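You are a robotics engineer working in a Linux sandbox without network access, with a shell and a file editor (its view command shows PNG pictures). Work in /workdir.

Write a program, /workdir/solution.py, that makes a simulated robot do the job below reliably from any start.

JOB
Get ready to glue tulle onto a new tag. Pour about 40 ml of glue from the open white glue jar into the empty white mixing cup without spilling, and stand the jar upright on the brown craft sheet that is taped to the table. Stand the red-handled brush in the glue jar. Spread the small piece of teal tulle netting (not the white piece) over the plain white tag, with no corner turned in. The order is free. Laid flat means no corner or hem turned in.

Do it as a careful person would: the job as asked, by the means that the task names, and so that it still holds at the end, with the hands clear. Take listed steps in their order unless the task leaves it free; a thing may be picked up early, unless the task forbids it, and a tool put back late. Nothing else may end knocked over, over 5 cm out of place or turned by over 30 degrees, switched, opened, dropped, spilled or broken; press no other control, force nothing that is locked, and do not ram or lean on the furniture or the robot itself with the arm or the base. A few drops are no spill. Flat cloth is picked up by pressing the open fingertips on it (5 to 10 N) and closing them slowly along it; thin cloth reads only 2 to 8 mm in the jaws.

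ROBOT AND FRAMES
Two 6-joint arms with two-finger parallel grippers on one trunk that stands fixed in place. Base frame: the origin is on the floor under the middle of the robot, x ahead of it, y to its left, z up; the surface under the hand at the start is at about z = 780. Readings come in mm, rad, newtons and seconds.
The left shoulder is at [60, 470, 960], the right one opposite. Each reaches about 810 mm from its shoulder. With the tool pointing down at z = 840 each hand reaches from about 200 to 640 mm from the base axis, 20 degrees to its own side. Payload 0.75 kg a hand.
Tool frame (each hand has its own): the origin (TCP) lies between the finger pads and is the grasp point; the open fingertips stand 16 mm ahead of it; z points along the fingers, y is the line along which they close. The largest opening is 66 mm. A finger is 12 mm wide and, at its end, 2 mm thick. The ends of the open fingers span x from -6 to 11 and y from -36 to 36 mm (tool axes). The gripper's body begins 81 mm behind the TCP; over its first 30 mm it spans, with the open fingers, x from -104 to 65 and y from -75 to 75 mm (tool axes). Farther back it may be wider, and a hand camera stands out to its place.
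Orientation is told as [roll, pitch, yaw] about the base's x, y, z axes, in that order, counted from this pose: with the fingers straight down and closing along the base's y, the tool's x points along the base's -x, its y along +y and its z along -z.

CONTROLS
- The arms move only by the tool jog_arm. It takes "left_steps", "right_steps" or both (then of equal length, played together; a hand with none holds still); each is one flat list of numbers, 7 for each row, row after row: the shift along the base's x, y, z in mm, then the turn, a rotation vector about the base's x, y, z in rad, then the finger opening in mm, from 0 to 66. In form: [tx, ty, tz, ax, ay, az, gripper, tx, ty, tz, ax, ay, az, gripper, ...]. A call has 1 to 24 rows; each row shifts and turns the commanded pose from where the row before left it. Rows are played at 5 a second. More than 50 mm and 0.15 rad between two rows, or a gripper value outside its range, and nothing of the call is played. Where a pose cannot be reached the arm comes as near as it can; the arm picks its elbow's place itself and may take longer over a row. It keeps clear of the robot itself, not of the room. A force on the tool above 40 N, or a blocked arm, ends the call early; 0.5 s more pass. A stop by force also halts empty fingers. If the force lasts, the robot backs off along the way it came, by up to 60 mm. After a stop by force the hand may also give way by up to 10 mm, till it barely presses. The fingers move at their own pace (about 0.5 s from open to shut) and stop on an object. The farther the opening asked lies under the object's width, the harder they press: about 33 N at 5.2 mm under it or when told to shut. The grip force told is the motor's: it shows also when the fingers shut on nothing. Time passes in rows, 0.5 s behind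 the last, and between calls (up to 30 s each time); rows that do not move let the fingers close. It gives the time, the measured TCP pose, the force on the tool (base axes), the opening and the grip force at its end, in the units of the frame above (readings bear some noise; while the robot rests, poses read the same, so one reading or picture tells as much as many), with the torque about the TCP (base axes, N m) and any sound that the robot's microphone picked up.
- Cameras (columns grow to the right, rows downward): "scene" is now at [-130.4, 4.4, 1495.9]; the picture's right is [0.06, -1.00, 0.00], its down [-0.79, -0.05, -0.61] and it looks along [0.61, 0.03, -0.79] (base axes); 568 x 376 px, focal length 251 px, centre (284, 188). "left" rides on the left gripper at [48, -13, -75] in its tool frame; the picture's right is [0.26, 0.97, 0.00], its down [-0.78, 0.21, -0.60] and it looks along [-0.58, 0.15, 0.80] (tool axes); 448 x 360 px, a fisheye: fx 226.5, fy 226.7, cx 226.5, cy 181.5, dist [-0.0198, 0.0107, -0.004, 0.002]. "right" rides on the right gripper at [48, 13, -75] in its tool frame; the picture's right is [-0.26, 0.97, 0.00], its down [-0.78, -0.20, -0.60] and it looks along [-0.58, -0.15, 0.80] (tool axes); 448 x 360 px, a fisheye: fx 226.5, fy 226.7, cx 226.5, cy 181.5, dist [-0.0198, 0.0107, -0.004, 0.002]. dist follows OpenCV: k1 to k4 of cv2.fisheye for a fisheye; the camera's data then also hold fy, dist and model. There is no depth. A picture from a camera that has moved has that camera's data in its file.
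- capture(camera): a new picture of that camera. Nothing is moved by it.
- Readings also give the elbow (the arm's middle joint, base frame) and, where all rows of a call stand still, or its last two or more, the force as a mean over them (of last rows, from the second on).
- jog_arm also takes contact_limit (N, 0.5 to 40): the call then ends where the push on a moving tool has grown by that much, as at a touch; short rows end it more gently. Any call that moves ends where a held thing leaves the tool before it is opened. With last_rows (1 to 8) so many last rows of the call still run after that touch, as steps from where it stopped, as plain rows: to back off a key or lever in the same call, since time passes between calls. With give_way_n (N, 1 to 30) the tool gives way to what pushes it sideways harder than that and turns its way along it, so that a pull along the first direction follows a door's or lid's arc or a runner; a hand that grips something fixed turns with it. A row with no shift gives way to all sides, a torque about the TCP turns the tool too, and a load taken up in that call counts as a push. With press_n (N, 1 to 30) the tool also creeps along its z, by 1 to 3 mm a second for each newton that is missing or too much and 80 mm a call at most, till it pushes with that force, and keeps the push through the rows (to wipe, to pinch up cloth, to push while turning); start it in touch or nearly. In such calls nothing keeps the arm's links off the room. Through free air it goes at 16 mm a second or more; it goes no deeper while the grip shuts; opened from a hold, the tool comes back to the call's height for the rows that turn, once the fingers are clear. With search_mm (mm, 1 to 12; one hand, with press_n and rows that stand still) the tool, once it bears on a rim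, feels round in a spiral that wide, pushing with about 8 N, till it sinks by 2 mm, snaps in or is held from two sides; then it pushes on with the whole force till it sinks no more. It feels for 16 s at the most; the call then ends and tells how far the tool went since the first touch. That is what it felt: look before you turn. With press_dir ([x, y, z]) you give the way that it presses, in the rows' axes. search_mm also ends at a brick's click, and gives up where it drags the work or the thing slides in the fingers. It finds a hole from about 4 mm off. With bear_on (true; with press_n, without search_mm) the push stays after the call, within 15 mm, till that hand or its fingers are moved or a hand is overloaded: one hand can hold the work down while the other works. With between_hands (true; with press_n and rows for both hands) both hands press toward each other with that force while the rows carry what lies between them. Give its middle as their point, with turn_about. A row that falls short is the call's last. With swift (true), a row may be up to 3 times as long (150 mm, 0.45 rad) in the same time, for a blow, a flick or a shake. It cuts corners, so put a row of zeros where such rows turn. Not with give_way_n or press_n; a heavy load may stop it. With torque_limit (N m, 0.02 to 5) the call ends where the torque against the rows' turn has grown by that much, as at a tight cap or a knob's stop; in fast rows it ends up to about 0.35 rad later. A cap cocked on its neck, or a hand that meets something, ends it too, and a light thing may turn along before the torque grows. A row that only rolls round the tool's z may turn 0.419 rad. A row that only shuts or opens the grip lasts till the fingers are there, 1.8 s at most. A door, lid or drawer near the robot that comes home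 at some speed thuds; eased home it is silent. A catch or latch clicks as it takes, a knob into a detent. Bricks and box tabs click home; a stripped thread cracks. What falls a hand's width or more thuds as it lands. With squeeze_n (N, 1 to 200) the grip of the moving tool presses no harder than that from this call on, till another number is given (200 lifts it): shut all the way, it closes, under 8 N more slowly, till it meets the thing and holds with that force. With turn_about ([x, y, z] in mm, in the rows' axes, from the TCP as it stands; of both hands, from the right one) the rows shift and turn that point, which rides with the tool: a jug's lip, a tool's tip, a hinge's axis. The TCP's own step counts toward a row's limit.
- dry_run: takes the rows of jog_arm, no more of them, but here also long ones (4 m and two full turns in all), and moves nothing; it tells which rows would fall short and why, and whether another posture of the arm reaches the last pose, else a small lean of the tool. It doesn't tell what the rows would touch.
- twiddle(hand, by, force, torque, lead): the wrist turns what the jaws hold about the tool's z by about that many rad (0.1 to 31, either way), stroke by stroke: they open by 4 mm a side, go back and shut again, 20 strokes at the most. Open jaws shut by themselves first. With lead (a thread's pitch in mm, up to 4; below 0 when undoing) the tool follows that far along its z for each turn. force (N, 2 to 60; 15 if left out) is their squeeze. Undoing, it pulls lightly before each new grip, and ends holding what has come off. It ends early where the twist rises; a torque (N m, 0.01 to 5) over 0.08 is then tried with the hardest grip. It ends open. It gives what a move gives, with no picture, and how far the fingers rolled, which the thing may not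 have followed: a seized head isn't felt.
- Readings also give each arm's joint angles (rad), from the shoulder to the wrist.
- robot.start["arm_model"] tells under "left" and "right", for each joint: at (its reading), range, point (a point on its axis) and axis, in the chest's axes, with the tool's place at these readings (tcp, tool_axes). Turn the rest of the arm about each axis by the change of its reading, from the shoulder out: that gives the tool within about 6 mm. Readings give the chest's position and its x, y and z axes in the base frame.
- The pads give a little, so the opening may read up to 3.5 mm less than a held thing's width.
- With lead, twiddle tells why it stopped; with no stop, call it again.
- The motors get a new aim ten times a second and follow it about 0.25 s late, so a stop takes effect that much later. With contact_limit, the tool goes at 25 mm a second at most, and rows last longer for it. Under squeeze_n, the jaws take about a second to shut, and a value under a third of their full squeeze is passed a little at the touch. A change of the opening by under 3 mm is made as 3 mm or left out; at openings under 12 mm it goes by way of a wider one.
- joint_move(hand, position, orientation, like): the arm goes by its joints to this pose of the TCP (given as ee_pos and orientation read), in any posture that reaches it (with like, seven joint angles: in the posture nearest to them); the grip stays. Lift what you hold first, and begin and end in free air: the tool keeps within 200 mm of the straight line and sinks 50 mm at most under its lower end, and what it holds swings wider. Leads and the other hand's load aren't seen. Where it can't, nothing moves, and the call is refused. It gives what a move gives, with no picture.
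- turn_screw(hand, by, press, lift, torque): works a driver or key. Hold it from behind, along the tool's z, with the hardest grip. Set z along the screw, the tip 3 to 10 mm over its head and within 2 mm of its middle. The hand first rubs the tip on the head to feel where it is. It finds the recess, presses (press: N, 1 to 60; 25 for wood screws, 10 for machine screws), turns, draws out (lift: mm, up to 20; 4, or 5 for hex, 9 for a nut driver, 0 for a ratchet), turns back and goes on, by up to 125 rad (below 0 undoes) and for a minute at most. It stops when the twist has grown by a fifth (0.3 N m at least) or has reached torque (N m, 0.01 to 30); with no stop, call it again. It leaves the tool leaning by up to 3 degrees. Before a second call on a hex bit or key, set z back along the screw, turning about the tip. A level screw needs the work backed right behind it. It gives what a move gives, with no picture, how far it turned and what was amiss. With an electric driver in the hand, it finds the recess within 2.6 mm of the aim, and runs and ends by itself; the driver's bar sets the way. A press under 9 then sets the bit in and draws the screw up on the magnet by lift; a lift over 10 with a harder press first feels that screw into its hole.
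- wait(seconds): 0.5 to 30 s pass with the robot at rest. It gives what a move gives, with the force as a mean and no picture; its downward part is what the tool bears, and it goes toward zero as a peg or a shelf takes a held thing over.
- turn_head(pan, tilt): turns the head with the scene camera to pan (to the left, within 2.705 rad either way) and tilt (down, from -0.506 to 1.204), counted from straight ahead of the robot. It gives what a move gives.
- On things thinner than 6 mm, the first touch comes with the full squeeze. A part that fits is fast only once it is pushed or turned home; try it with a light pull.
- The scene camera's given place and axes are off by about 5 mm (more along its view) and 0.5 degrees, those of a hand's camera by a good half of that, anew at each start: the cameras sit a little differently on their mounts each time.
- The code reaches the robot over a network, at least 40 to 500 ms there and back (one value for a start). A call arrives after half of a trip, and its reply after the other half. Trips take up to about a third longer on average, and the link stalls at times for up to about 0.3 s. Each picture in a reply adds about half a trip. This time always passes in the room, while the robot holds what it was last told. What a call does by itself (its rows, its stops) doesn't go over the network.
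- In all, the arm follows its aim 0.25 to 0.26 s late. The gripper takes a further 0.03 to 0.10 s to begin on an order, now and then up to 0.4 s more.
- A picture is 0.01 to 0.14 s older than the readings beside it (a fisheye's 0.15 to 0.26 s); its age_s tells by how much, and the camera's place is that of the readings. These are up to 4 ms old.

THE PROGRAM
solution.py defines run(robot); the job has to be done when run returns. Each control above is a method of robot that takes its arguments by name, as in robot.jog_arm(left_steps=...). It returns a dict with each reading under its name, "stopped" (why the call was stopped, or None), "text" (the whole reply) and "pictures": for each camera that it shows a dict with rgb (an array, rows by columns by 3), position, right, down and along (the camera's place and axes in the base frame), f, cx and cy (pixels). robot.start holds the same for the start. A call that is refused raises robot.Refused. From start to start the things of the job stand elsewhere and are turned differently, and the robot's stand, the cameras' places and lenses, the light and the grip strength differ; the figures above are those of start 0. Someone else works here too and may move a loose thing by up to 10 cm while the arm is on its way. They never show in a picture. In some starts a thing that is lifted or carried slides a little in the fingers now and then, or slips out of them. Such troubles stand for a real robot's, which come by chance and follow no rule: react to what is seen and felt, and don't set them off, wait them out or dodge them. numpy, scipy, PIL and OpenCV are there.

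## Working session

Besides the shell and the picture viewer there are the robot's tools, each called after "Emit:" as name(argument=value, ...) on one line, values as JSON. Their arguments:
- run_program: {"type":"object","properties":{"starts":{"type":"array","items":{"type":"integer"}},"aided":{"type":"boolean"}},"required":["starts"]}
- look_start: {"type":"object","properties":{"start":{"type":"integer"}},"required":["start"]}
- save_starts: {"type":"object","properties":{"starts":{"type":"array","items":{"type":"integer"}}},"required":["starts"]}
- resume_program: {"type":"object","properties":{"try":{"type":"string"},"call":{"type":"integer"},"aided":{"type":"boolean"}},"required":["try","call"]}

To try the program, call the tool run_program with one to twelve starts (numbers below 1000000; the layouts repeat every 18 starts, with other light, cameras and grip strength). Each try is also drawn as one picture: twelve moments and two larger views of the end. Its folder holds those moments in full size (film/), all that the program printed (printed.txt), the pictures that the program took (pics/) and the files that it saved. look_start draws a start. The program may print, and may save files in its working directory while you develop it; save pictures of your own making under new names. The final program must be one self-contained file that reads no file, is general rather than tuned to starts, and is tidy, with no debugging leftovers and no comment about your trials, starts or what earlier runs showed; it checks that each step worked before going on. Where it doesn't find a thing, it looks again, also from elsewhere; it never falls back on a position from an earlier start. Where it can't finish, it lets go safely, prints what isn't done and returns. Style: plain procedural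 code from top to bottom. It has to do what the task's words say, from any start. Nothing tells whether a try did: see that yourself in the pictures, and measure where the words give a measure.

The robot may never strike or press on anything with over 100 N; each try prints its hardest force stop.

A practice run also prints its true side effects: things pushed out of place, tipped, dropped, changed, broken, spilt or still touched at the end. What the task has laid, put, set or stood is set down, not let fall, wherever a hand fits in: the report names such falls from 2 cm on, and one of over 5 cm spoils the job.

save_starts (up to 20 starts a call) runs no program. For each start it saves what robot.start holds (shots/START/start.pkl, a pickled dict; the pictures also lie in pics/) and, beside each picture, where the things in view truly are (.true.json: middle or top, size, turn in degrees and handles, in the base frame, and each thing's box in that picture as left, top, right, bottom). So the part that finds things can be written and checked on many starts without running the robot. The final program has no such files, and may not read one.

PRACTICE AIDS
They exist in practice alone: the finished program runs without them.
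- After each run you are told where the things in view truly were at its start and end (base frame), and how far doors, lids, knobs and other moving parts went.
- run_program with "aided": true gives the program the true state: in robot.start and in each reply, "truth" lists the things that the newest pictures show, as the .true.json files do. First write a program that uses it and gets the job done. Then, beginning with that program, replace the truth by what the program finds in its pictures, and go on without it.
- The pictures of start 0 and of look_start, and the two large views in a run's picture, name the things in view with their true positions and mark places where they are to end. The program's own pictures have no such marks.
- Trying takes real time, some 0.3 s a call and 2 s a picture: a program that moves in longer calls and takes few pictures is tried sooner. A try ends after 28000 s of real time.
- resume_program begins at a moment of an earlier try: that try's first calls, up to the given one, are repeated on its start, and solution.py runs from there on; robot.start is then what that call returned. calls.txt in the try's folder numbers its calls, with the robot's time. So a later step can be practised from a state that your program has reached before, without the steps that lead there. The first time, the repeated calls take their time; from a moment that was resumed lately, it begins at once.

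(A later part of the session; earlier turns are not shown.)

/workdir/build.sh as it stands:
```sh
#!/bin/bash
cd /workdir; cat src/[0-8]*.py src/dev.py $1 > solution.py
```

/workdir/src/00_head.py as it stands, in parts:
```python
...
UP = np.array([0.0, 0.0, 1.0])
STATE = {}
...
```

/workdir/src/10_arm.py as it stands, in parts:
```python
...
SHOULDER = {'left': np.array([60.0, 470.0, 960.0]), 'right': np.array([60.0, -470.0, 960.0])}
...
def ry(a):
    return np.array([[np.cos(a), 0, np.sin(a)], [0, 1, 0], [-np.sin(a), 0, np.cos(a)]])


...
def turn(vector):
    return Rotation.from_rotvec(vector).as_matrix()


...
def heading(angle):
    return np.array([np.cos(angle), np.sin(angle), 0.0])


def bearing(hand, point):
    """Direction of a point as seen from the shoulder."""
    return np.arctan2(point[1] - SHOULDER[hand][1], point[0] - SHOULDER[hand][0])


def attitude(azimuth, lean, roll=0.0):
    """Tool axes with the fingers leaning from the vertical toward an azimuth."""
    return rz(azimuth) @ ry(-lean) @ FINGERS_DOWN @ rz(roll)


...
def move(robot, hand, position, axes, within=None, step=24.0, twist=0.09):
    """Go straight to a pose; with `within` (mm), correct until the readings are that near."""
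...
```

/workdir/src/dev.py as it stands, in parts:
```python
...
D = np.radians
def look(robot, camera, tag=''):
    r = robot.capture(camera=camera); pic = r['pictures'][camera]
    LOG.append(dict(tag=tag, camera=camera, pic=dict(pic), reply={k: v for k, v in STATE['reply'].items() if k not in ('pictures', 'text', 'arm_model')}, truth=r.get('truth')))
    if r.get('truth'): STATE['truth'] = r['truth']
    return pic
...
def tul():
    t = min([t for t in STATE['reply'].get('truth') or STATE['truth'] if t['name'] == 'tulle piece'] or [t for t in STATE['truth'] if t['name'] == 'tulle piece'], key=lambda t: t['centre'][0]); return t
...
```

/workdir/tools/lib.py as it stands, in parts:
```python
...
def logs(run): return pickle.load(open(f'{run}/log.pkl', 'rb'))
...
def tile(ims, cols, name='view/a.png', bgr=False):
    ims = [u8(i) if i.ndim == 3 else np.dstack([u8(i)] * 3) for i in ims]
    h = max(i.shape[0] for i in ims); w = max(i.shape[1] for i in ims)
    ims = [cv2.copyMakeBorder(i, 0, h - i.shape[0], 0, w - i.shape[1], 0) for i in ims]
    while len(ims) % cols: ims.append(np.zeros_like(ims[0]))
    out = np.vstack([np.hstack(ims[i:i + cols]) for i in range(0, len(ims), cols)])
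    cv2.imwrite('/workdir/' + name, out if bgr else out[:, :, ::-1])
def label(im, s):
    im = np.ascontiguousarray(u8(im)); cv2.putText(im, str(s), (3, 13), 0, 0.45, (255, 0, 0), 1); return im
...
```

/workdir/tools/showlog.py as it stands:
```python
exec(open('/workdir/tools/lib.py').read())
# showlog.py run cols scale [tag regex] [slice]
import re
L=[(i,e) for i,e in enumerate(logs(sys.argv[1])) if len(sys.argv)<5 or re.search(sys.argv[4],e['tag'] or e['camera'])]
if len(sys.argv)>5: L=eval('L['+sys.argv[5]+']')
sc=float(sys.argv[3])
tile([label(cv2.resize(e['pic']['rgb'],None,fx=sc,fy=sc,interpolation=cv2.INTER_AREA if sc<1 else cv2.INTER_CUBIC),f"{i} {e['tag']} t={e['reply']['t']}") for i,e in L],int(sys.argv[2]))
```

Emit:
run_program(starts=[0,1,3,6,7,10,11,12,13,14], aided=true)

```text
start 0: the program ran to its end; ended at 61 s after 37 calls; force stops 0; side effects: none; picture: runs/017_start0/film.png
truly, at the start (base frame, mm): glue jar middle [492.0, 261.0, 822.0], turned 80.0 degrees; mixing cup middle [362.0, 340.0, 805.0], turned 40.0 degrees; craft sheet top [740.0, 120.0, 780.0], turned -90.0 degrees; glue brush middle [338.0, -5.0, 785.0], turned -90.0 degrees; tulle piece middle [490.0, -1.0, 783.0], its own corners [[450.0, 30.0, 780.0], [461.0, -42.0, 781.0], [530.0, -34.0, 781.0], [518.0, 41.0, 782.0]], 99% lying open; white chipboard tag top [370.0, 116.0, 781.0], turned -138.0 degrees; white chipboard tag middle [370.0, 116.0, 781.0], turned -138.0 degrees
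truly, at the end (base frame, mm): glue jar middle [492.0, 261.0, 822.0], turned 80.0 degrees; glue brush middle [338.0, -5.0, 785.0], turned -90.0 degrees; tulle piece middle [480.0, 27.0, 783.0], its own corners [[456.0, 71.0, 784.0], [436.0, 3.0, 781.0], [503.0, -20.0, 782.0], [524.0, 53.0, 785.0]], 100% lying open; white chipboard tag middle [370.0, 116.0, 781.0], turned -138.0 degrees; decorated tag middle [736.0, 99.0, 792.0], turned -87.0 degrees; paper towel middle [689.0, -149.0, 782.0], its own corners [[661.0, -66.0, 782.0], [611.0, -188.0, 781.0], [717.0, -232.0, 780.0], [768.0, -110.0, 781.0]], 100% lying open; tulle piece middle [688.0, 341.0, 783.0], its own corners [[625.0, 386.0, 781.0], [628.0, 288.0, 781.0], [750.0, 288.0, 781.0], [747.0, 395.0, 782.0]], 92% lying open; glue jar lid middle [827.0, -25.0, 787.0], turned -90.0 degrees; heat tool switch middle [652.0, -441.0, 834.0], slid to 0.0 (shut 0.0, open 10.0); heat tool middle [647.0, -429.0, 805.0], turned -65.0 degrees; brown chipboard tag middle [650.0, 480.0, 781.0], turned -87.0 degrees
truly, parts that move: heat tool switch slides from 0 (shut) to 10 (open) mm: 0 at the start, 0 to 0 on the way, 0 at the end

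start 1: the program ran to its end; ended at 52 s after 27 calls; force stops 0; side effects: none; picture: runs/017_start1/film.png
truly, at the start (base frame, mm): glue jar middle [459.0, 446.0, 822.0], turned -43.0 degrees; mixing cup middle [308.0, 271.0, 805.0], turned -146.0 degrees; craft sheet top [690.0, 70.0, 780.0], turned -90.0 degrees; glue brush middle [288.0, -55.0, 785.0], turned -90.0 degrees; tulle piece middle [440.0, -51.0, 783.0], its own corners [[400.0, -20.0, 780.0], [411.0, -92.0, 781.0], [480.0, -84.0, 781.0], [468.0, -9.0, 782.0]], 99% lying open; white chipboard tag top [448.0, 129.0, 781.0], turned -145.0 degrees; white chipboard tag middle [448.0, 129.0, 781.0], turned -145.0 degrees
truly, at the end (base frame, mm): mixing cup middle [308.0, 271.0, 805.0], turned -146.0 degrees; craft sheet top [690.0, 70.0, 780.0], turned -90.0 degrees; glue brush middle [288.0, -55.0, 785.0], turned -90.0 degrees; tulle piece middle [435.0, 144.0, 786.0], its own corners [[391.0, 156.0, 794.0], [424.0, 96.0, 782.0], [482.0, 133.0, 789.0], [439.0, 191.0, 795.0]], 91% lying open; white chipboard tag top [448.0, 129.0, 781.0], turned -145.0 degrees; white chipboard tag middle [448.0, 129.0, 781.0], turned -145.0 degrees; tulle piece middle [638.0, 291.0, 783.0], its own corners [[575.0, 336.0, 781.0], [578.0, 239.0, 781.0], [700.0, 238.0, 781.0], [697.0, 345.0, 782.0]], 92% lying open; decorated tag middle [685.0, 49.0, 792.0], turned -87.0 degrees; brown chipboard tag middle [600.0, 430.0, 781.0], turned -87.0 degrees; heat tool middle [597.0, -479.0, 805.0], turned -65.0 degrees; dream stamp middle [750.0, 435.0, 793.0], turned -84.0 degrees; glue jar lid middle [777.0, -75.0, 787.0], turned -90.0 degrees
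truly, parts that move: heat tool switch slides from 0 (shut) to 10 (open) mm: 0 at the start, 0 to 0 on the way, 0 at the end

start 3: the program ran to its end; ended at 62 s after 33 calls; force stops 0; side effects: none; picture: runs/017_start3/film.png
truly, at the start (base frame, mm): glue jar middle [483.0, 422.0, 822.0], turned -56.0 degrees; mixing cup middle [300.0, 343.0, 805.0], turned -153.0 degrees; craft sheet top [690.0, -30.0, 780.0], turned -90.0 degrees; glue brush middle [288.0, -155.0, 785.0], turned -90.0 degrees; tulle piece middle [440.0, -151.0, 783.0], its own corners [[400.0, -120.0, 780.0], [411.0, -192.0, 781.0], [480.0, -184.0, 781.0], [468.0, -109.0, 782.0]], 99% lying open; white chipboard tag top [353.0, 182.0, 781.0], turned 12.0 degrees; white chipboard tag middle [353.0, 182.0, 781.0], turned 12.0 degrees
truly, at the end (base frame, mm): glue jar middle [483.0, 422.0, 822.0], turned -56.0 degrees; mixing cup middle [300.0, 343.0, 805.0], turned -153.0 degrees; craft sheet top [690.0, -30.0, 780.0], turned -90.0 degrees; glue brush middle [288.0, -155.0, 785.0], turned -90.0 degrees; tulle piece middle [349.0, 207.0, 785.0], its own corners [[313.0, 233.0, 784.0], [324.0, 164.0, 782.0], [392.0, 180.0, 782.0], [367.0, 252.0, 786.0]], 92% lying open; white chipboard tag top [353.0, 182.0, 781.0], turned 12.0 degrees; white chipboard tag middle [353.0, 182.0, 781.0], turned 12.0 degrees; brown chipboard tag middle [600.0, 330.0, 781.0], turned -87.0 degrees; tulle piece middle [638.0, 191.0, 783.0], its own corners [[575.0, 236.0, 781.0], [578.0, 139.0, 781.0], [700.0, 138.0, 781.0], [697.0, 245.0, 782.0]], 92% lying open; heat tool middle [597.0, -579.0, 805.0], turned -65.0 degrees; dream stamp middle [750.0, 335.0, 793.0],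 turned -84.0 degrees; decorated tag middle [685.0, -51.0, 792.0], turned -87.0 degrees; thanks stamp middle [740.0, 425.0, 793.0], turned -93.0 degrees

start 6: the program ran to its end; ended at 48 s after 23 calls; force stops 0; side effects: none; picture: runs/017_start6/film.png
truly, at the start (base frame, mm): glue jar middle [405.0, 181.0, 822.0], turned -79.0 degrees; mixing cup middle [359.0, 297.0, 805.0], turned 107.0 degrees; craft sheet top [690.0, 70.0, 780.0], turned -90.0 degrees; glue brush middle [288.0, -55.0, 785.0], turned -90.0 degrees; tulle piece middle [440.0, -51.0, 783.0], its own corners [[400.0, -20.0, 780.0], [411.0, -92.0, 781.0], [480.0, -84.0, 781.0], [468.0, -9.0, 782.0]], 99% lying open; white chipboard tag top [377.0, 74.0, 781.0], turned -86.0 degrees; white chipboard tag middle [377.0, 74.0, 781.0], turned -86.0 degrees
truly, at the end (base frame, mm): glue jar middle [405.0, 181.0, 822.0], turned -79.0 degrees; craft sheet top [690.0, 70.0, 780.0], turned -90.0 degrees; glue brush middle [288.0, -55.0, 785.0], turned -90.0 degrees; tulle piece middle [392.0, 75.0, 786.0], its own corners [[428.0, 101.0, 794.0], [361.0, 114.0, 782.0], [354.0, 46.0, 788.0], [419.0, 41.0, 795.0]], 86% lying open; white chipboard tag top [377.0, 74.0, 781.0], turned -86.0 degrees; white chipboard tag middle [377.0, 74.0, 781.0], turned -86.0 degrees; decorated tag middle [685.0, 49.0, 792.0], turned -87.0 degrees; paper towel middle [639.0, -199.0, 782.0], its own corners [[611.0, -116.0, 782.0], [561.0, -238.0, 781.0], [668.0, -282.0, 780.0], [718.0, -160.0, 781.0]], 100% lying open; glue jar lid middle [777.0, -75.0, 787.0], turned -90.0 degrees; heat tool middle [597.0, -479.0, 805.0], turned -65.0 degrees

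start 7: the program ran to its end; ended at 61 s after 30 calls; force stops 1, the hardest at 40 N; side effects: none; picture: runs/017_start7/film.png
truly, at the start (base frame, mm): glue jar middle [437.0, 342.0, 822.0], turned 111.0 degrees; mixing cup middle [314.0, 261.0, 805.0], turned -131.0 degrees; craft sheet top [690.0, 70.0, 780.0], turned -90.0 degrees; glue brush middle [288.0, -55.0, 785.0], turned -90.0 degrees; tulle piece middle [440.0, -51.0, 783.0], its own corners [[400.0, -20.0, 780.0], [411.0, -92.0, 781.0], [480.0, -84.0, 781.0], [468.0, -9.0, 782.0]], 99% lying open; white chipboard tag top [464.0, 196.0, 782.0], turned -22.0 degrees; white chipboard tag middle [464.0, 196.0, 781.0], turned -22.0 degrees; brown chipboard tag middle [600.0, 430.0, 781.0], turned -87.0 degrees; tulle piece middle [638.0, 291.0, 783.0], its own corners [[575.0, 336.0, 781.0], [578.0, 238.0, 781.0], [700.0, 238.0, 781.0], [697.0, 345.0, 782.0]], 92% lying open
truly, at the end (base frame, mm): glue jar middle [437.0, 342.0, 822.0], turned 111.0 degrees; craft sheet top [690.0, 70.0, 780.0], turned -90.0 degrees; glue brush middle [288.0, -55.0, 785.0], turned -90.0 degrees; tulle piece middle [463.0, 217.0, 788.0], its own corners [[475.0, 249.0, 808.0], [413.0, 224.0, 780.0], [457.0, 171.0, 787.0], [502.0, 200.0, 784.0]], 82% lying open; white chipboard tag top [464.0, 196.0, 782.0], turned -22.0 degrees; white chipboard tag middle [464.0, 196.0, 781.0], turned -22.0 degrees; tulle piece middle [638.0, 291.0, 783.0], its own corners [[575.0, 336.0, 781.0], [578.0, 238.0, 781.0], [700.0, 238.0, 781.0], [697.0, 345.0, 782.0]], 92% lying open; brown chipboard tag middle [600.0, 430.0, 781.0], turned -87.0 degrees; decorated tag middle [685.0, 49.0, 792.0],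 turned -87.0 degrees; dream stamp middle [750.0, 435.0, 793.0], turned -84.0 degrees; thanks stamp middle [740.0, 525.0, 793.0], turned -93.0 degrees; heat tool middle [597.0, -479.0, 805.0], turned -65.0 degrees; grey chipboard tag middle [600.0, 630.0, 781.0], turned -88.0 degrees; navy ink pad lid middle [845.0, 470.0, 794.0], turned -90.0 degrees; navy ink pad middle [845.0, 470.0, 787.0], turned -90.0 degrees; glue jar lid middle [777.0, -75.0, 787.0], turned -90.0 degrees

start 10: the program ran to its end; ended at 67 s after 32 calls; force stops 0; side effects: none; picture: runs/017_start10/film.png
truly, at the start (base frame, mm): glue jar middle [419.0, 249.0, 822.0], turned 84.0 degrees; mixing cup middle [309.0, 356.0, 805.0], turned -153.0 degrees; craft sheet top [690.0, 70.0, 780.0], turned -90.0 degrees; glue brush middle [288.0, -55.0, 785.0], turned -90.0 degrees; tulle piece middle [440.0, -51.0, 783.0], its own corners [[400.0, -20.0, 780.0], [411.0, -92.0, 781.0], [480.0, -84.0, 781.0], [468.0, -9.0, 782.0]], 99% lying open; white chipboard tag top [433.0, 109.0, 781.0], turned 47.0 degrees; white chipboard tag middle [433.0, 109.0, 781.0], turned 47.0 degrees
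truly, at the end (base frame, mm): glue jar middle [419.0, 249.0, 822.0], turned 84.0 degrees; craft sheet top [690.0, 70.0, 780.0], turned -90.0 degrees; glue brush middle [288.0, -55.0, 785.0], turned -90.0 degrees; tulle piece middle [429.0, 124.0, 785.0], its own corners [[476.0, 143.0, 783.0], [407.0, 169.0, 788.0], [381.0, 109.0, 785.0], [449.0, 79.0, 787.0]], 97% lying open; white chipboard tag top [433.0, 109.0, 781.0], turned 47.0 degrees; white chipboard tag middle [433.0, 109.0, 781.0], turned 47.0 degrees; tulle piece middle [638.0, 291.0, 783.0], its own corners [[575.0, 336.0, 781.0], [578.0, 238.0, 781.0], [700.0, 238.0, 781.0], [697.0, 345.0, 782.0]], 92% lying open; decorated tag middle [685.0, 49.0, 792.0], turned -87.0 degrees; brown chipboard tag middle [600.0, 430.0, 781.0], turned -87.0 degrees; heat tool switch middle [602.0, -491.0, 834.0], slid to 0.0 (shut 0.0, open 10.0); heat tool middle [597.0, -479.0, 805.0], turned -65.0 degrees; paper towel middle [639.0, -199.0, 782.0], its own corners [[611.0, -116.0, 782.0], [561.0, -238.0, 781.0], [667.0, -282.0, 780.0], [718.0, -160.0, 781.0]], 100% lying open; glue jar lid middle [777.0, -75.0, 787.0], turned -90.0 degrees
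truly, parts that move: heat tool switch slides from 0 (shut) to 10 (open) mm: 0 at the start, 0 to 0 on the way, 0 at the end

start 11: the program ran to its end; ended at 62 s after 31 calls; force stops 0; side effects: none; picture: runs/017_start11/film.png
truly, at the start (base frame, mm): glue jar middle [423.0, 470.0, 822.0], turned 128.0 degrees; mixing cup middle [271.0, 485.0, 805.0], turned -111.0 degrees; craft sheet top [690.0, -30.0, 780.0], turned -90.0 degrees; glue brush middle [288.0, -155.0, 785.0], turned -90.0 degrees; tulle piece middle [440.0, -151.0, 783.0], its own corners [[400.0, -120.0, 780.0], [411.0, -192.0, 781.0], [480.0, -184.0, 781.0], [468.0, -109.0, 782.0]], 99% lying open; white chipboard tag top [352.0, 313.0, 781.0], turned 139.0 degrees; heat tool switch middle [602.0, -590.0, 834.0], slid to 0.0 (shut 0.0, open 10.0); heat tool middle [597.0, -579.0, 805.0], turned -65.0 degrees; paper towel middle [639.0, -299.0, 782.0], its own corners [[611.0, -216.0, 782.0], [561.0, -338.0, 781.0], [668.0, -382.0, 780.0], [718.0, -260.0, 781.0]], 100% lying open; white chipboard tag middle [352.0, 313.0, 781.0], turned 139.0 degrees; sponge middle [715.0, -580.0, 796.0]
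truly, at the end (base frame, mm): glue jar middle [423.0, 470.0, 822.0], turned 128.0 degrees; mixing cup middle [271.0, 485.0, 805.0], turned -111.0 degrees; craft sheet top [690.0, -30.0, 780.0], turned -90.0 degrees; glue brush middle [288.0, -155.0, 785.0], turned -90.0 degrees; tulle piece middle [335.0, 296.0, 786.0], its own corners [[328.0, 345.0, 782.0], [293.0, 294.0, 795.0], [335.0, 246.0, 789.0], [384.0, 304.0, 783.0]], 90% lying open; white chipboard tag top [352.0, 313.0, 781.0], turned 139.0 degrees; white chipboard tag middle [352.0, 313.0, 781.0], turned 139.0 degrees; brown chipboard tag middle [600.0, 330.0, 781.0], turned -87.0 degrees; tulle piece middle [638.0, 191.0, 783.0], its own corners [[575.0, 236.0, 781.0], [578.0, 139.0, 781.0], [700.0, 138.0, 781.0], [697.0, 245.0, 782.0]], 92% lying open; grey chipboard tag middle [600.0, 530.0, 781.0], turned -88.0 degrees; dream stamp middle [750.0, 335.0, 793.0], turned -84.0 degrees
truly, parts that move: heat tool switch slides from 0 (shut) to 10 (open) mm: 0 at the start, 0 to 0 on the way, 0 at the end

start 12: the program ran to its end; ended at 60 s after 30 calls; force stops 0; side effects: none; picture: runs/017_start12/film.png
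truly, at the start (base frame, mm): glue jar middle [388.0, 258.0, 822.0], turned 92.0 degrees; mixing cup middle [357.0, 429.0, 805.0], turned 167.0 degrees; craft sheet top [690.0, -30.0, 780.0], turned -90.0 degrees; glue brush middle [288.0, -155.0, 785.0], turned -90.0 degrees; tulle piece middle [440.0, -151.0, 783.0], its own corners [[400.0, -120.0, 780.0], [411.0, -192.0, 781.0], [480.0, -184.0, 781.0], [468.0, -109.0, 782.0]], 99% lying open; white chipboard tag top [353.0, 127.0, 781.0], turned -144.0 degrees; white chipboard tag middle [353.0, 127.0, 781.0], turned -144.0 degrees
truly, at the end (base frame, mm): glue jar middle [388.0, 258.0, 822.0], turned 92.0 degrees; mixing cup middle [357.0, 429.0, 805.0], turned 167.0 degrees; craft sheet top [690.0, -30.0, 780.0], turned -90.0 degrees; glue brush middle [288.0, -155.0, 785.0], turned -90.0 degrees; tulle piece middle [348.0, 125.0, 785.0], its own corners [[299.0, 127.0, 782.0], [349.0, 75.0, 783.0], [399.0, 122.0, 783.0], [350.0, 166.0, 792.0]], 97% lying open; white chipboard tag top [353.0, 127.0, 781.0], turned -144.0 degrees; white chipboard tag middle [353.0, 127.0, 781.0], turned -144.0 degrees; tulle piece middle [638.0, 191.0, 783.0], its own corners [[575.0, 236.0, 781.0], [578.0, 138.0, 781.0], [700.0, 138.0, 781.0], [697.0, 245.0, 782.0]], 92% lying open; decorated tag middle [685.0, -51.0, 792.0], turned -87.0 degrees; brown chipboard tag middle [600.0, 330.0, 781.0], turned -87.0 degrees; dream stamp middle [750.0, 335.0, 793.0], turned -84.0 degrees

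start 13: the program ran to its end; ended at 41 s after 25 calls; force stops 0; side effects: none; picture: runs/017_start13/film.png
truly, at the start (base frame, mm): glue jar middle [421.0, 244.0, 822.0], turned -7.0 degrees; mixing cup middle [284.0, 288.0, 805.0], turned 35.0 degrees; craft sheet top [690.0, 70.0, 780.0], turned -90.0 degrees; glue brush middle [288.0, -55.0, 785.0], turned -90.0 degrees; tulle piece middle [440.0, -51.0, 783.0], its own corners [[400.0, -20.0, 780.0], [411.0, -92.0, 781.0], [480.0, -84.0, 781.0], [468.0, -9.0, 782.0]], 99% lying open; white chipboard tag top [343.0, 151.0, 781.0], turned 95.0 degrees; heat tool switch middle [602.0, -490.0, 834.0], slid to 0.0 (shut 0.0, open 10.0); heat tool middle [597.0, -479.0, 805.0], turned -65.0 degrees; white chipboard tag middle [343.0, 151.0, 781.0], turned 95.0 degrees; sponge middle [715.0, -480.0, 796.0]; paper towel middle [639.0, -199.0, 782.0], its own corners [[611.0, -116.0, 782.0], [561.0, -238.0, 781.0], [668.0, -282.0, 780.0], [718.0, -160.0, 781.0]], 100% lying open
truly, at the end (base frame, mm): glue jar middle [421.0, 244.0, 822.0], turned -7.0 degrees; mixing cup middle [284.0, 288.0, 805.0], turned 35.0 degrees; craft sheet top [690.0, 70.0, 780.0], turned -90.0 degrees; glue brush middle [288.0, -55.0, 785.0], turned -90.0 degrees; tulle piece middle [339.0, 154.0, 785.0], its own corners [[298.0, 185.0, 783.0], [311.0, 112.0, 781.0], [378.0, 122.0, 783.0], [366.0, 197.0, 784.0]], 99% lying open; white chipboard tag top [343.0, 151.0, 781.0], turned 95.0 degrees; white chipboard tag middle [343.0, 151.0, 781.0], turned 95.0 degrees; tulle piece middle [638.0, 291.0, 783.0], its own corners [[575.0, 336.0, 781.0], [578.0, 239.0, 781.0], [700.0, 238.0, 781.0], [697.0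, 345.0, 782.0]], 92% lying open; heat tool middle [597.0, -479.0, 805.0], turned -65.0 degrees; decorated tag middle [685.0, 49.0, 792.0], turned -87.0 degrees
truly, parts that move: heat tool switch slides from 0 (shut) to 10 (open) mm: 0 at the start, 0 to 0 on the way, 0 at the end

start 14: the program ran to its end; ended at 54 s after 29 calls; force stops 0; side effects: none; picture: runs/017_start14/film.png
truly, at the start (base frame, mm): glue jar middle [463.0, 307.0, 822.0], turned -150.0 degrees; mixing cup middle [425.0, 441.0, 805.0], turned 167.0 degrees; craft sheet top [690.0, 70.0, 780.0], turned -90.0 degrees; glue brush middle [288.0, -55.0, 785.0], turned -90.0 degrees; tulle piece middle [440.0, -51.0, 783.0], its own corners [[400.0, -20.0, 780.0], [411.0, -92.0, 781.0], [480.0, -84.0, 781.0], [468.0, -9.0, 782.0]], 99% lying open; white chipboard tag top [330.0, 206.0, 781.0], turned 110.0 degrees; white chipboard tag middle [330.0, 206.0, 781.0], turned 110.0 degrees; brown chipboard tag middle [600.0, 430.0, 781.0], turned -87.0 degrees
truly, at the end (base frame, mm): glue jar middle [463.0, 307.0, 822.0], turned -150.0 degrees; glue brush middle [288.0, -55.0, 785.0], turned -90.0 degrees; tulle piece middle [346.0, 218.0, 785.0], its own corners [[305.0, 245.0, 788.0], [320.0, 174.0, 782.0], [388.0, 190.0, 782.0], [371.0, 259.0, 793.0]], 93% lying open; white chipboard tag top [330.0, 206.0, 781.0], turned 110.0 degrees; white chipboard tag middle [330.0, 206.0, 781.0], turned 110.0 degrees; tulle piece middle [638.0, 291.0, 783.0], its own corners [[575.0, 336.0, 781.0], [578.0, 239.0, 781.0], [700.0, 238.0, 781.0], [697.0, 345.0, 782.0]], 92% lying open; brown chipboard tag middle [600.0, 430.0, 781.0], turned -87.0 degrees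; decorated tag middle [685.0, 49.0, 792.0], turned -87.0 degrees; heat tool middle [597.0, -479.0, 805.0], turned -65.0 degrees; dream stamp middle [750.0, 435.0, 793.0], turned -84.0 degrees
```

```bash
cd /workdir; cat runs/017*/dev.txt
```

```text
L 0 3 16 8 0 lean 14 off 55
 tilt 0 s 11 w 0.0 slid 8 miss 2 [490.   5. 783.] cz [1, 0, 1, 2] top 8.0 open 0.99
 tilt -2 s 12 w 0.0 slid 8 miss 2 [477.  13. 783.] cz [0, 1, 2, 6] top 10.0 open 0.99
 tilt -4 s 9 w 0.0 slid 9 miss 2 [478.  21. 783.] cz [0, 1, 2, 6] top 10.0 open 0.98
 tilt -6 s 12 w 0.0 slid 7 miss 1 [481.  27. 783.] cz [1, 1, 2, 3] top 10.0 open 0.99
L 1 3 22 8 0 lean 22 off 62
 tilt 0 s 8 w 1.3 slid 8 miss -0 [446. -44. 783.] cz [4, 1, 3, 11] top 11.0 open 0.88
 hang [440. -29. 855.] cz [98, 40, 41, 110] top 110.0 open 0.36
 laid [444. 130. 786.] cz [17, 2, 8, 13] top 21.0 open 0.83
 open [446. 133. 786.] cz [12, 3, 8, 11] top 14.0 open 0.91
 PLACED [435. 144. 786.] cz [14, 2, 9, 15] top 15.0 open 0.91 off [-19.7  -2. ] turn -2.0
 DRAGGED 2 [442. -49. 783.] cz [0, 0, 1, 2] top 7.0 open 1.0 -122.0
L 10 1 16 8 1 lean 22 off 23
 tilt 0 s 8 w 1.3 slid 9 miss -3 [438. -59. 783.] cz [0, 3, 10, 2] top 10.0 open 0.93
 hang [427. -81. 843.] cz [32, 95, 99, 22] top 99.0 open 0.26
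 laid [439. 114. 786.] cz [2, 9, 4, 4] top 13.0 open 0.89
 open [443. 110. 785.] cz [3, 4, 5, 7] top 12.0 open 0.95
 PLACED [429. 124. 785.] cz [3, 8, 5, 7] top 13.0 open 0.97 off [-13.2   8.2] turn 21.0
 DRAGGED 5 [445. -51. 783.] cz [1, 0, 2, 2] top 8.0 open 1.0 -145.0
L 11 1 22 8 1 lean 18 off -1
 tilt 0 s 8 w 1.6 slid 11 miss 2 [438. -56. 788.] cz [0, 9, 12, 6] top 26.0 open 0.73
 hang [431. -58. 851.] cz [42, 95, 102, 39] top 102.0 open 0.46
 laid [345. 311. 787.] cz [1, 20, 5, 3] top 26.0 open 0.82
 open [346. 313. 786.] cz [2, 16, 9, 3] top 24.0 open 0.88
 PLACED [335. 296. 786.] cz [2, 15, 9, 3] top 23.0 open 0.9 off [-24.    1.7] turn 3.0
 DRAGGED 5 [448. -51. 783.] cz [0, 0, 2, 2] top 8.0 open 1.0 -143.0
L 12 1 12 8 1 lean 18 off 2
 tilt 0 s 8 w 1.4 slid 7 miss -0 [442. -54. 783.] cz [1, 4, 4, 2] top 8.0 open 0.96
 hang [423. -71. 841.] cz [26, 99, 96, 22] top 99.0 open 0.2
 laid [348. 124. 787.] cz [1, 16, 3, 12] top 18.0 open 0.86
 open [347. 127. 785.] cz [3, 3, 3, 12] top 12.0 open 0.96
 PLACED [348. 125. 785.] cz [2, 3, 3, 12] top 12.0 open 0.97 off [1.3 5.2] turn 10.0
L 13 0 16 8 0 lean 16 off -25
 tilt 0 s 11 w 1.1 slid 8 miss 0 [433. -52. 783.] cz [11, 0, 1, 4] top 11.0 open 0.93
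 hang [415. -58. 846.] cz [98, 103, 35, 29] top 103.0 open 0.15
 laid [343. 154. 785.] cz [22, 2, 4, 5] top 22.0 open 0.94
 open [344. 154. 785.] cz [5, 1, 3, 5] top 11.0 open 0.98
 PLACED [339. 154. 785.] cz [3, 1, 3, 4] top 10.0 open 0.99 off [-3.7  3.3] turn 5.0
L 14 2 16 8 0 lean 24 off -29
 tilt 0 s 12 w 0.0 slid 10 miss -0 [451. -55. 783.] cz [5, 1, 1, 7] top 10.0 open 0.99
 tilt -2 s 12 w 1.4 slid 11 miss -2 [465. -59. 785.] cz [17, 0, 0, 18] top 20.0 open 0.79
 hang [473. -53. 856.] cz [49, 45, 92, 108] top 108.0 open 0.52
 laid [338. 213. 787.] cz [5, 2, 2, 33] top 33.0 open 0.79
 open [338. 214. 785.] cz [8, 2, 2, 13] top 13.0 open 0.92
 PLACED [346. 218. 785.] cz [8, 2, 2, 13] top 13.0 open 0.93 off [-19.1  -5.8] turn -7.0
 DRAGGED 4 [444. -50. 783.] cz [1, 0, 1, 2] top 8.0 open 1.0 -142.0
L 3 3 22 8 1 lean 18 off 0
 tilt 0 s 7 w 1.6 slid 11 miss -1 [456. -47. 784.] cz [0, 2, 1, 2] top 13.0 open 0.85
 hang [457. -43. 862.] cz [83, 56, 68, 79] top 100.0 open 0.69
 laid [354. 189. 785.] cz [11, 2, 2, 5] top 18.0 open 0.87
 open [355. 187. 785.] cz [4, 2, 2, 7] top 12.0 open 0.92
 PLACED [349. 207. 785.] cz [4, 2, 2, 6] top 12.0 open 0.92 off [-25.3   1.3] turn 2.0
L 6 3 12 8 0 lean 20 off 62
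 tilt 0 s 7 w 1.4 slid 5 miss 0 [442. -49. 784.] cz [7, 1, 1, 22] top 22.0 open 0.84
 hang [443. -39. 855.] cz [97, 43, 44, 111] top 111.0 open 0.51
 laid [376.  72. 787.] cz [13, 2, 7, 7] top 19.0 open 0.79
 open [375.  71. 786.] cz [14, 3, 8, 14] top 19.0 open 0.85
 PLACED [392.  75. 786.] cz [14, 2, 8, 15] top 19.0 open 0.86 off [-15.   0.] turn -12.0
 DRAGGED 6 [439. -45. 783.] cz [1, 0, 2, 3] top 8.0 open 1.0 -134.0
L 7 3 16 8 1 lean 14 off 8
 tilt 0 s 6 w 1.8 slid 11 miss 0 [444. -36. 786.] cz [26, 0, 2, 2] top 26.0 open 0.76
 hang [451. -22. 838.] cz [103, 44, 12, 67] top 103.0 open 0.29
 laid [454. 201. 789.] cz [29, 0, 12, 4] top 29.0 open 0.7
 open [452. 199. 788.] cz [28, 0, 9, 6] top 28.0 open 0.78
 PLACED [463. 217. 788.] cz [28, 0, 7, 4] top 28.0 open 0.82 off [-19.1  -8.8] turn -41.0
```

```bash
cd /workdir
python3 tools/showlog.py runs/005_start0 4 0.85 'tilt|after' '[2,3,5,6,7,8,9,10,12,15,16,-1].__iter__().__length_hint__()*0:' 2>/dev/null; cat > /tmp/v.py <<'E'
exec(open('/workdir/tools/lib.py').read())
L=[e for e in logs('runs/005_start0') if e['camera']=='left']
print([(i,e['tag'],e['reply']['t']) for i,e in enumerate(L)])
tile([label(L[i]['pic']['rgb'],L[i]['tag']) for i in (1,3,8,10,11,12,13,14,16,20,21,25)],4)
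E
python3 /tmp/v.py
```

```text
[(0, 'jar', 12.7), (1, 'jar', 16.5), (2, 'at', 19.5), (3, 'held', 21.8), (4, 'lifted', 24.2), (5, 'tilt0', 28.6), (6, 'tilt15', 31.1), (7, 'tilt30', 33.8), (8, 'tilt40', 35.9), (9, 'tilt45', 37.5), (10, 'tilt50', 39.4), (11, 'tilt54', 40.9), (12, 'tilt58', 42.5), (13, 'tilt62', 43.9), (14, 'tilt66', 45.4), (15, 'tilt70', 47.0), (16, 'tilt70', 48.2), (17, 'tilt74', 49.7), (18, 'tilt74', 51.4), (19, 'tilt78', 53.2), (20, 'tilt78', 54.5), (21, 'tilt78', 55.8), (22, 'tilt60', 58.4), (23, 'tilt30', 62.3), (24, 'tilt0', 66.2), (25, 'after', 67.9)]
```

View /workdir/view/a.png

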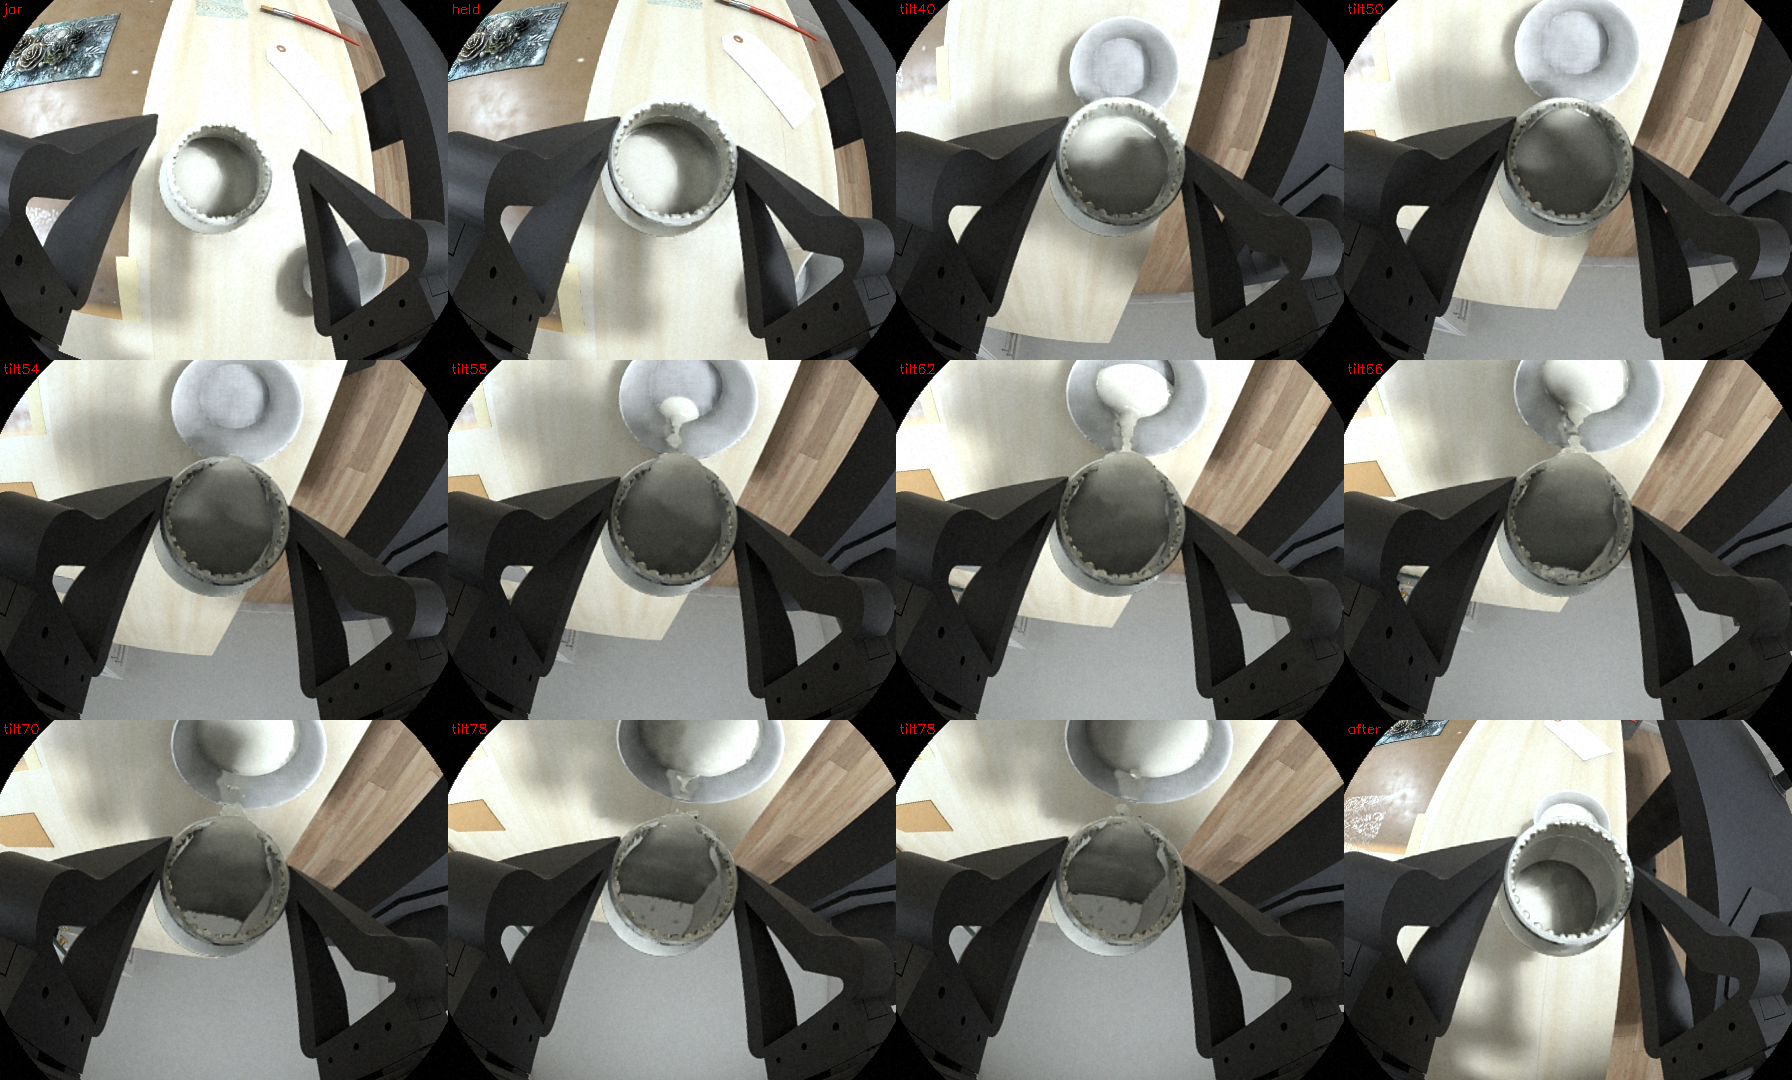

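```bash
cd /workdir && cat > tools/e16.py <<'E'
def over(robot, h, p, height, az, tag, roll=0):
    for lean in range(0, 50, 3):
        R = turn(heading(bearing(h, p) - np.pi / 2) * D(lean)) @ attitude(az, 0, roll); axis = R @ ry(-D(12)) @ UP
        g = p - axis * height - R @ [48, -13, -75]
        if np.linalg.norm(g - 200 * R[:, 2] - SHOULDER[h]) < 590: break
    move(robot, h, g, R, step=40, twist=0.13); look(robot, h, tag)
def trial(robot):
    h = 'left'
    move(robot, 'right', [300, -480, 1050], attitude(0, 0), step=40); move(robot, h, [300, 560, 1080], attitude(0, 0), step=40); STATE['reply'] = robot.turn_head(pan=0.2, tilt=0.8); look(robot, 'scene')
    T = {t['name']: t for t in robot.start['truth'] + STATE['truth'] if 'centre' in t or t['name'] == 'craft sheet'}; tu = np.array(tul()['centre'])
    STATE['reply'] = robot.turn_head(pan=2, tilt=-0.5)
    over(robot, h, np.array([390, 380, 780.]), 380, 0, 'A'); over(robot, h, np.array([390, 160, 780.]), 350, 0, 'B')
    over(robot, h, np.array(T['craft sheet']['top']) + [-120, 90, 0], 300, -0.4, 'sheet')
    over(robot, h, tu, 200, D(-80), 'tulle')
    over(robot, h, np.array(T['glue brush']['centre']), 230, D(-70), 'brush')
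    for n, tag in (('white chipboard tag', 'tag'), ('mixing cup', 'cup')):
        p = np.array(T[n]['centre']); over(robot, h, p, 220, bearing(h, p), tag)
    jar = np.array(T['glue jar']['centre']); jar[2] = 865; az = bearing(h, jar) - D(70); R = attitude(az, D(45), np.pi)
    move(robot, h, jar + UP * 150, attitude(bearing(h, jar) + D(55), 0), step=40); move(robot, h, jar + UP * 150, R, step=40, twist=0.13)
    for dz in (70, 20):
        move(robot, h, jar + UP * dz - 5 * heading(az), R, within=3); look(robot, h, f'jar{dz}')
    move(robot, h, jar + UP * 200, R)
E
./build.sh tools/e16.py
```

```text
(no output)
```

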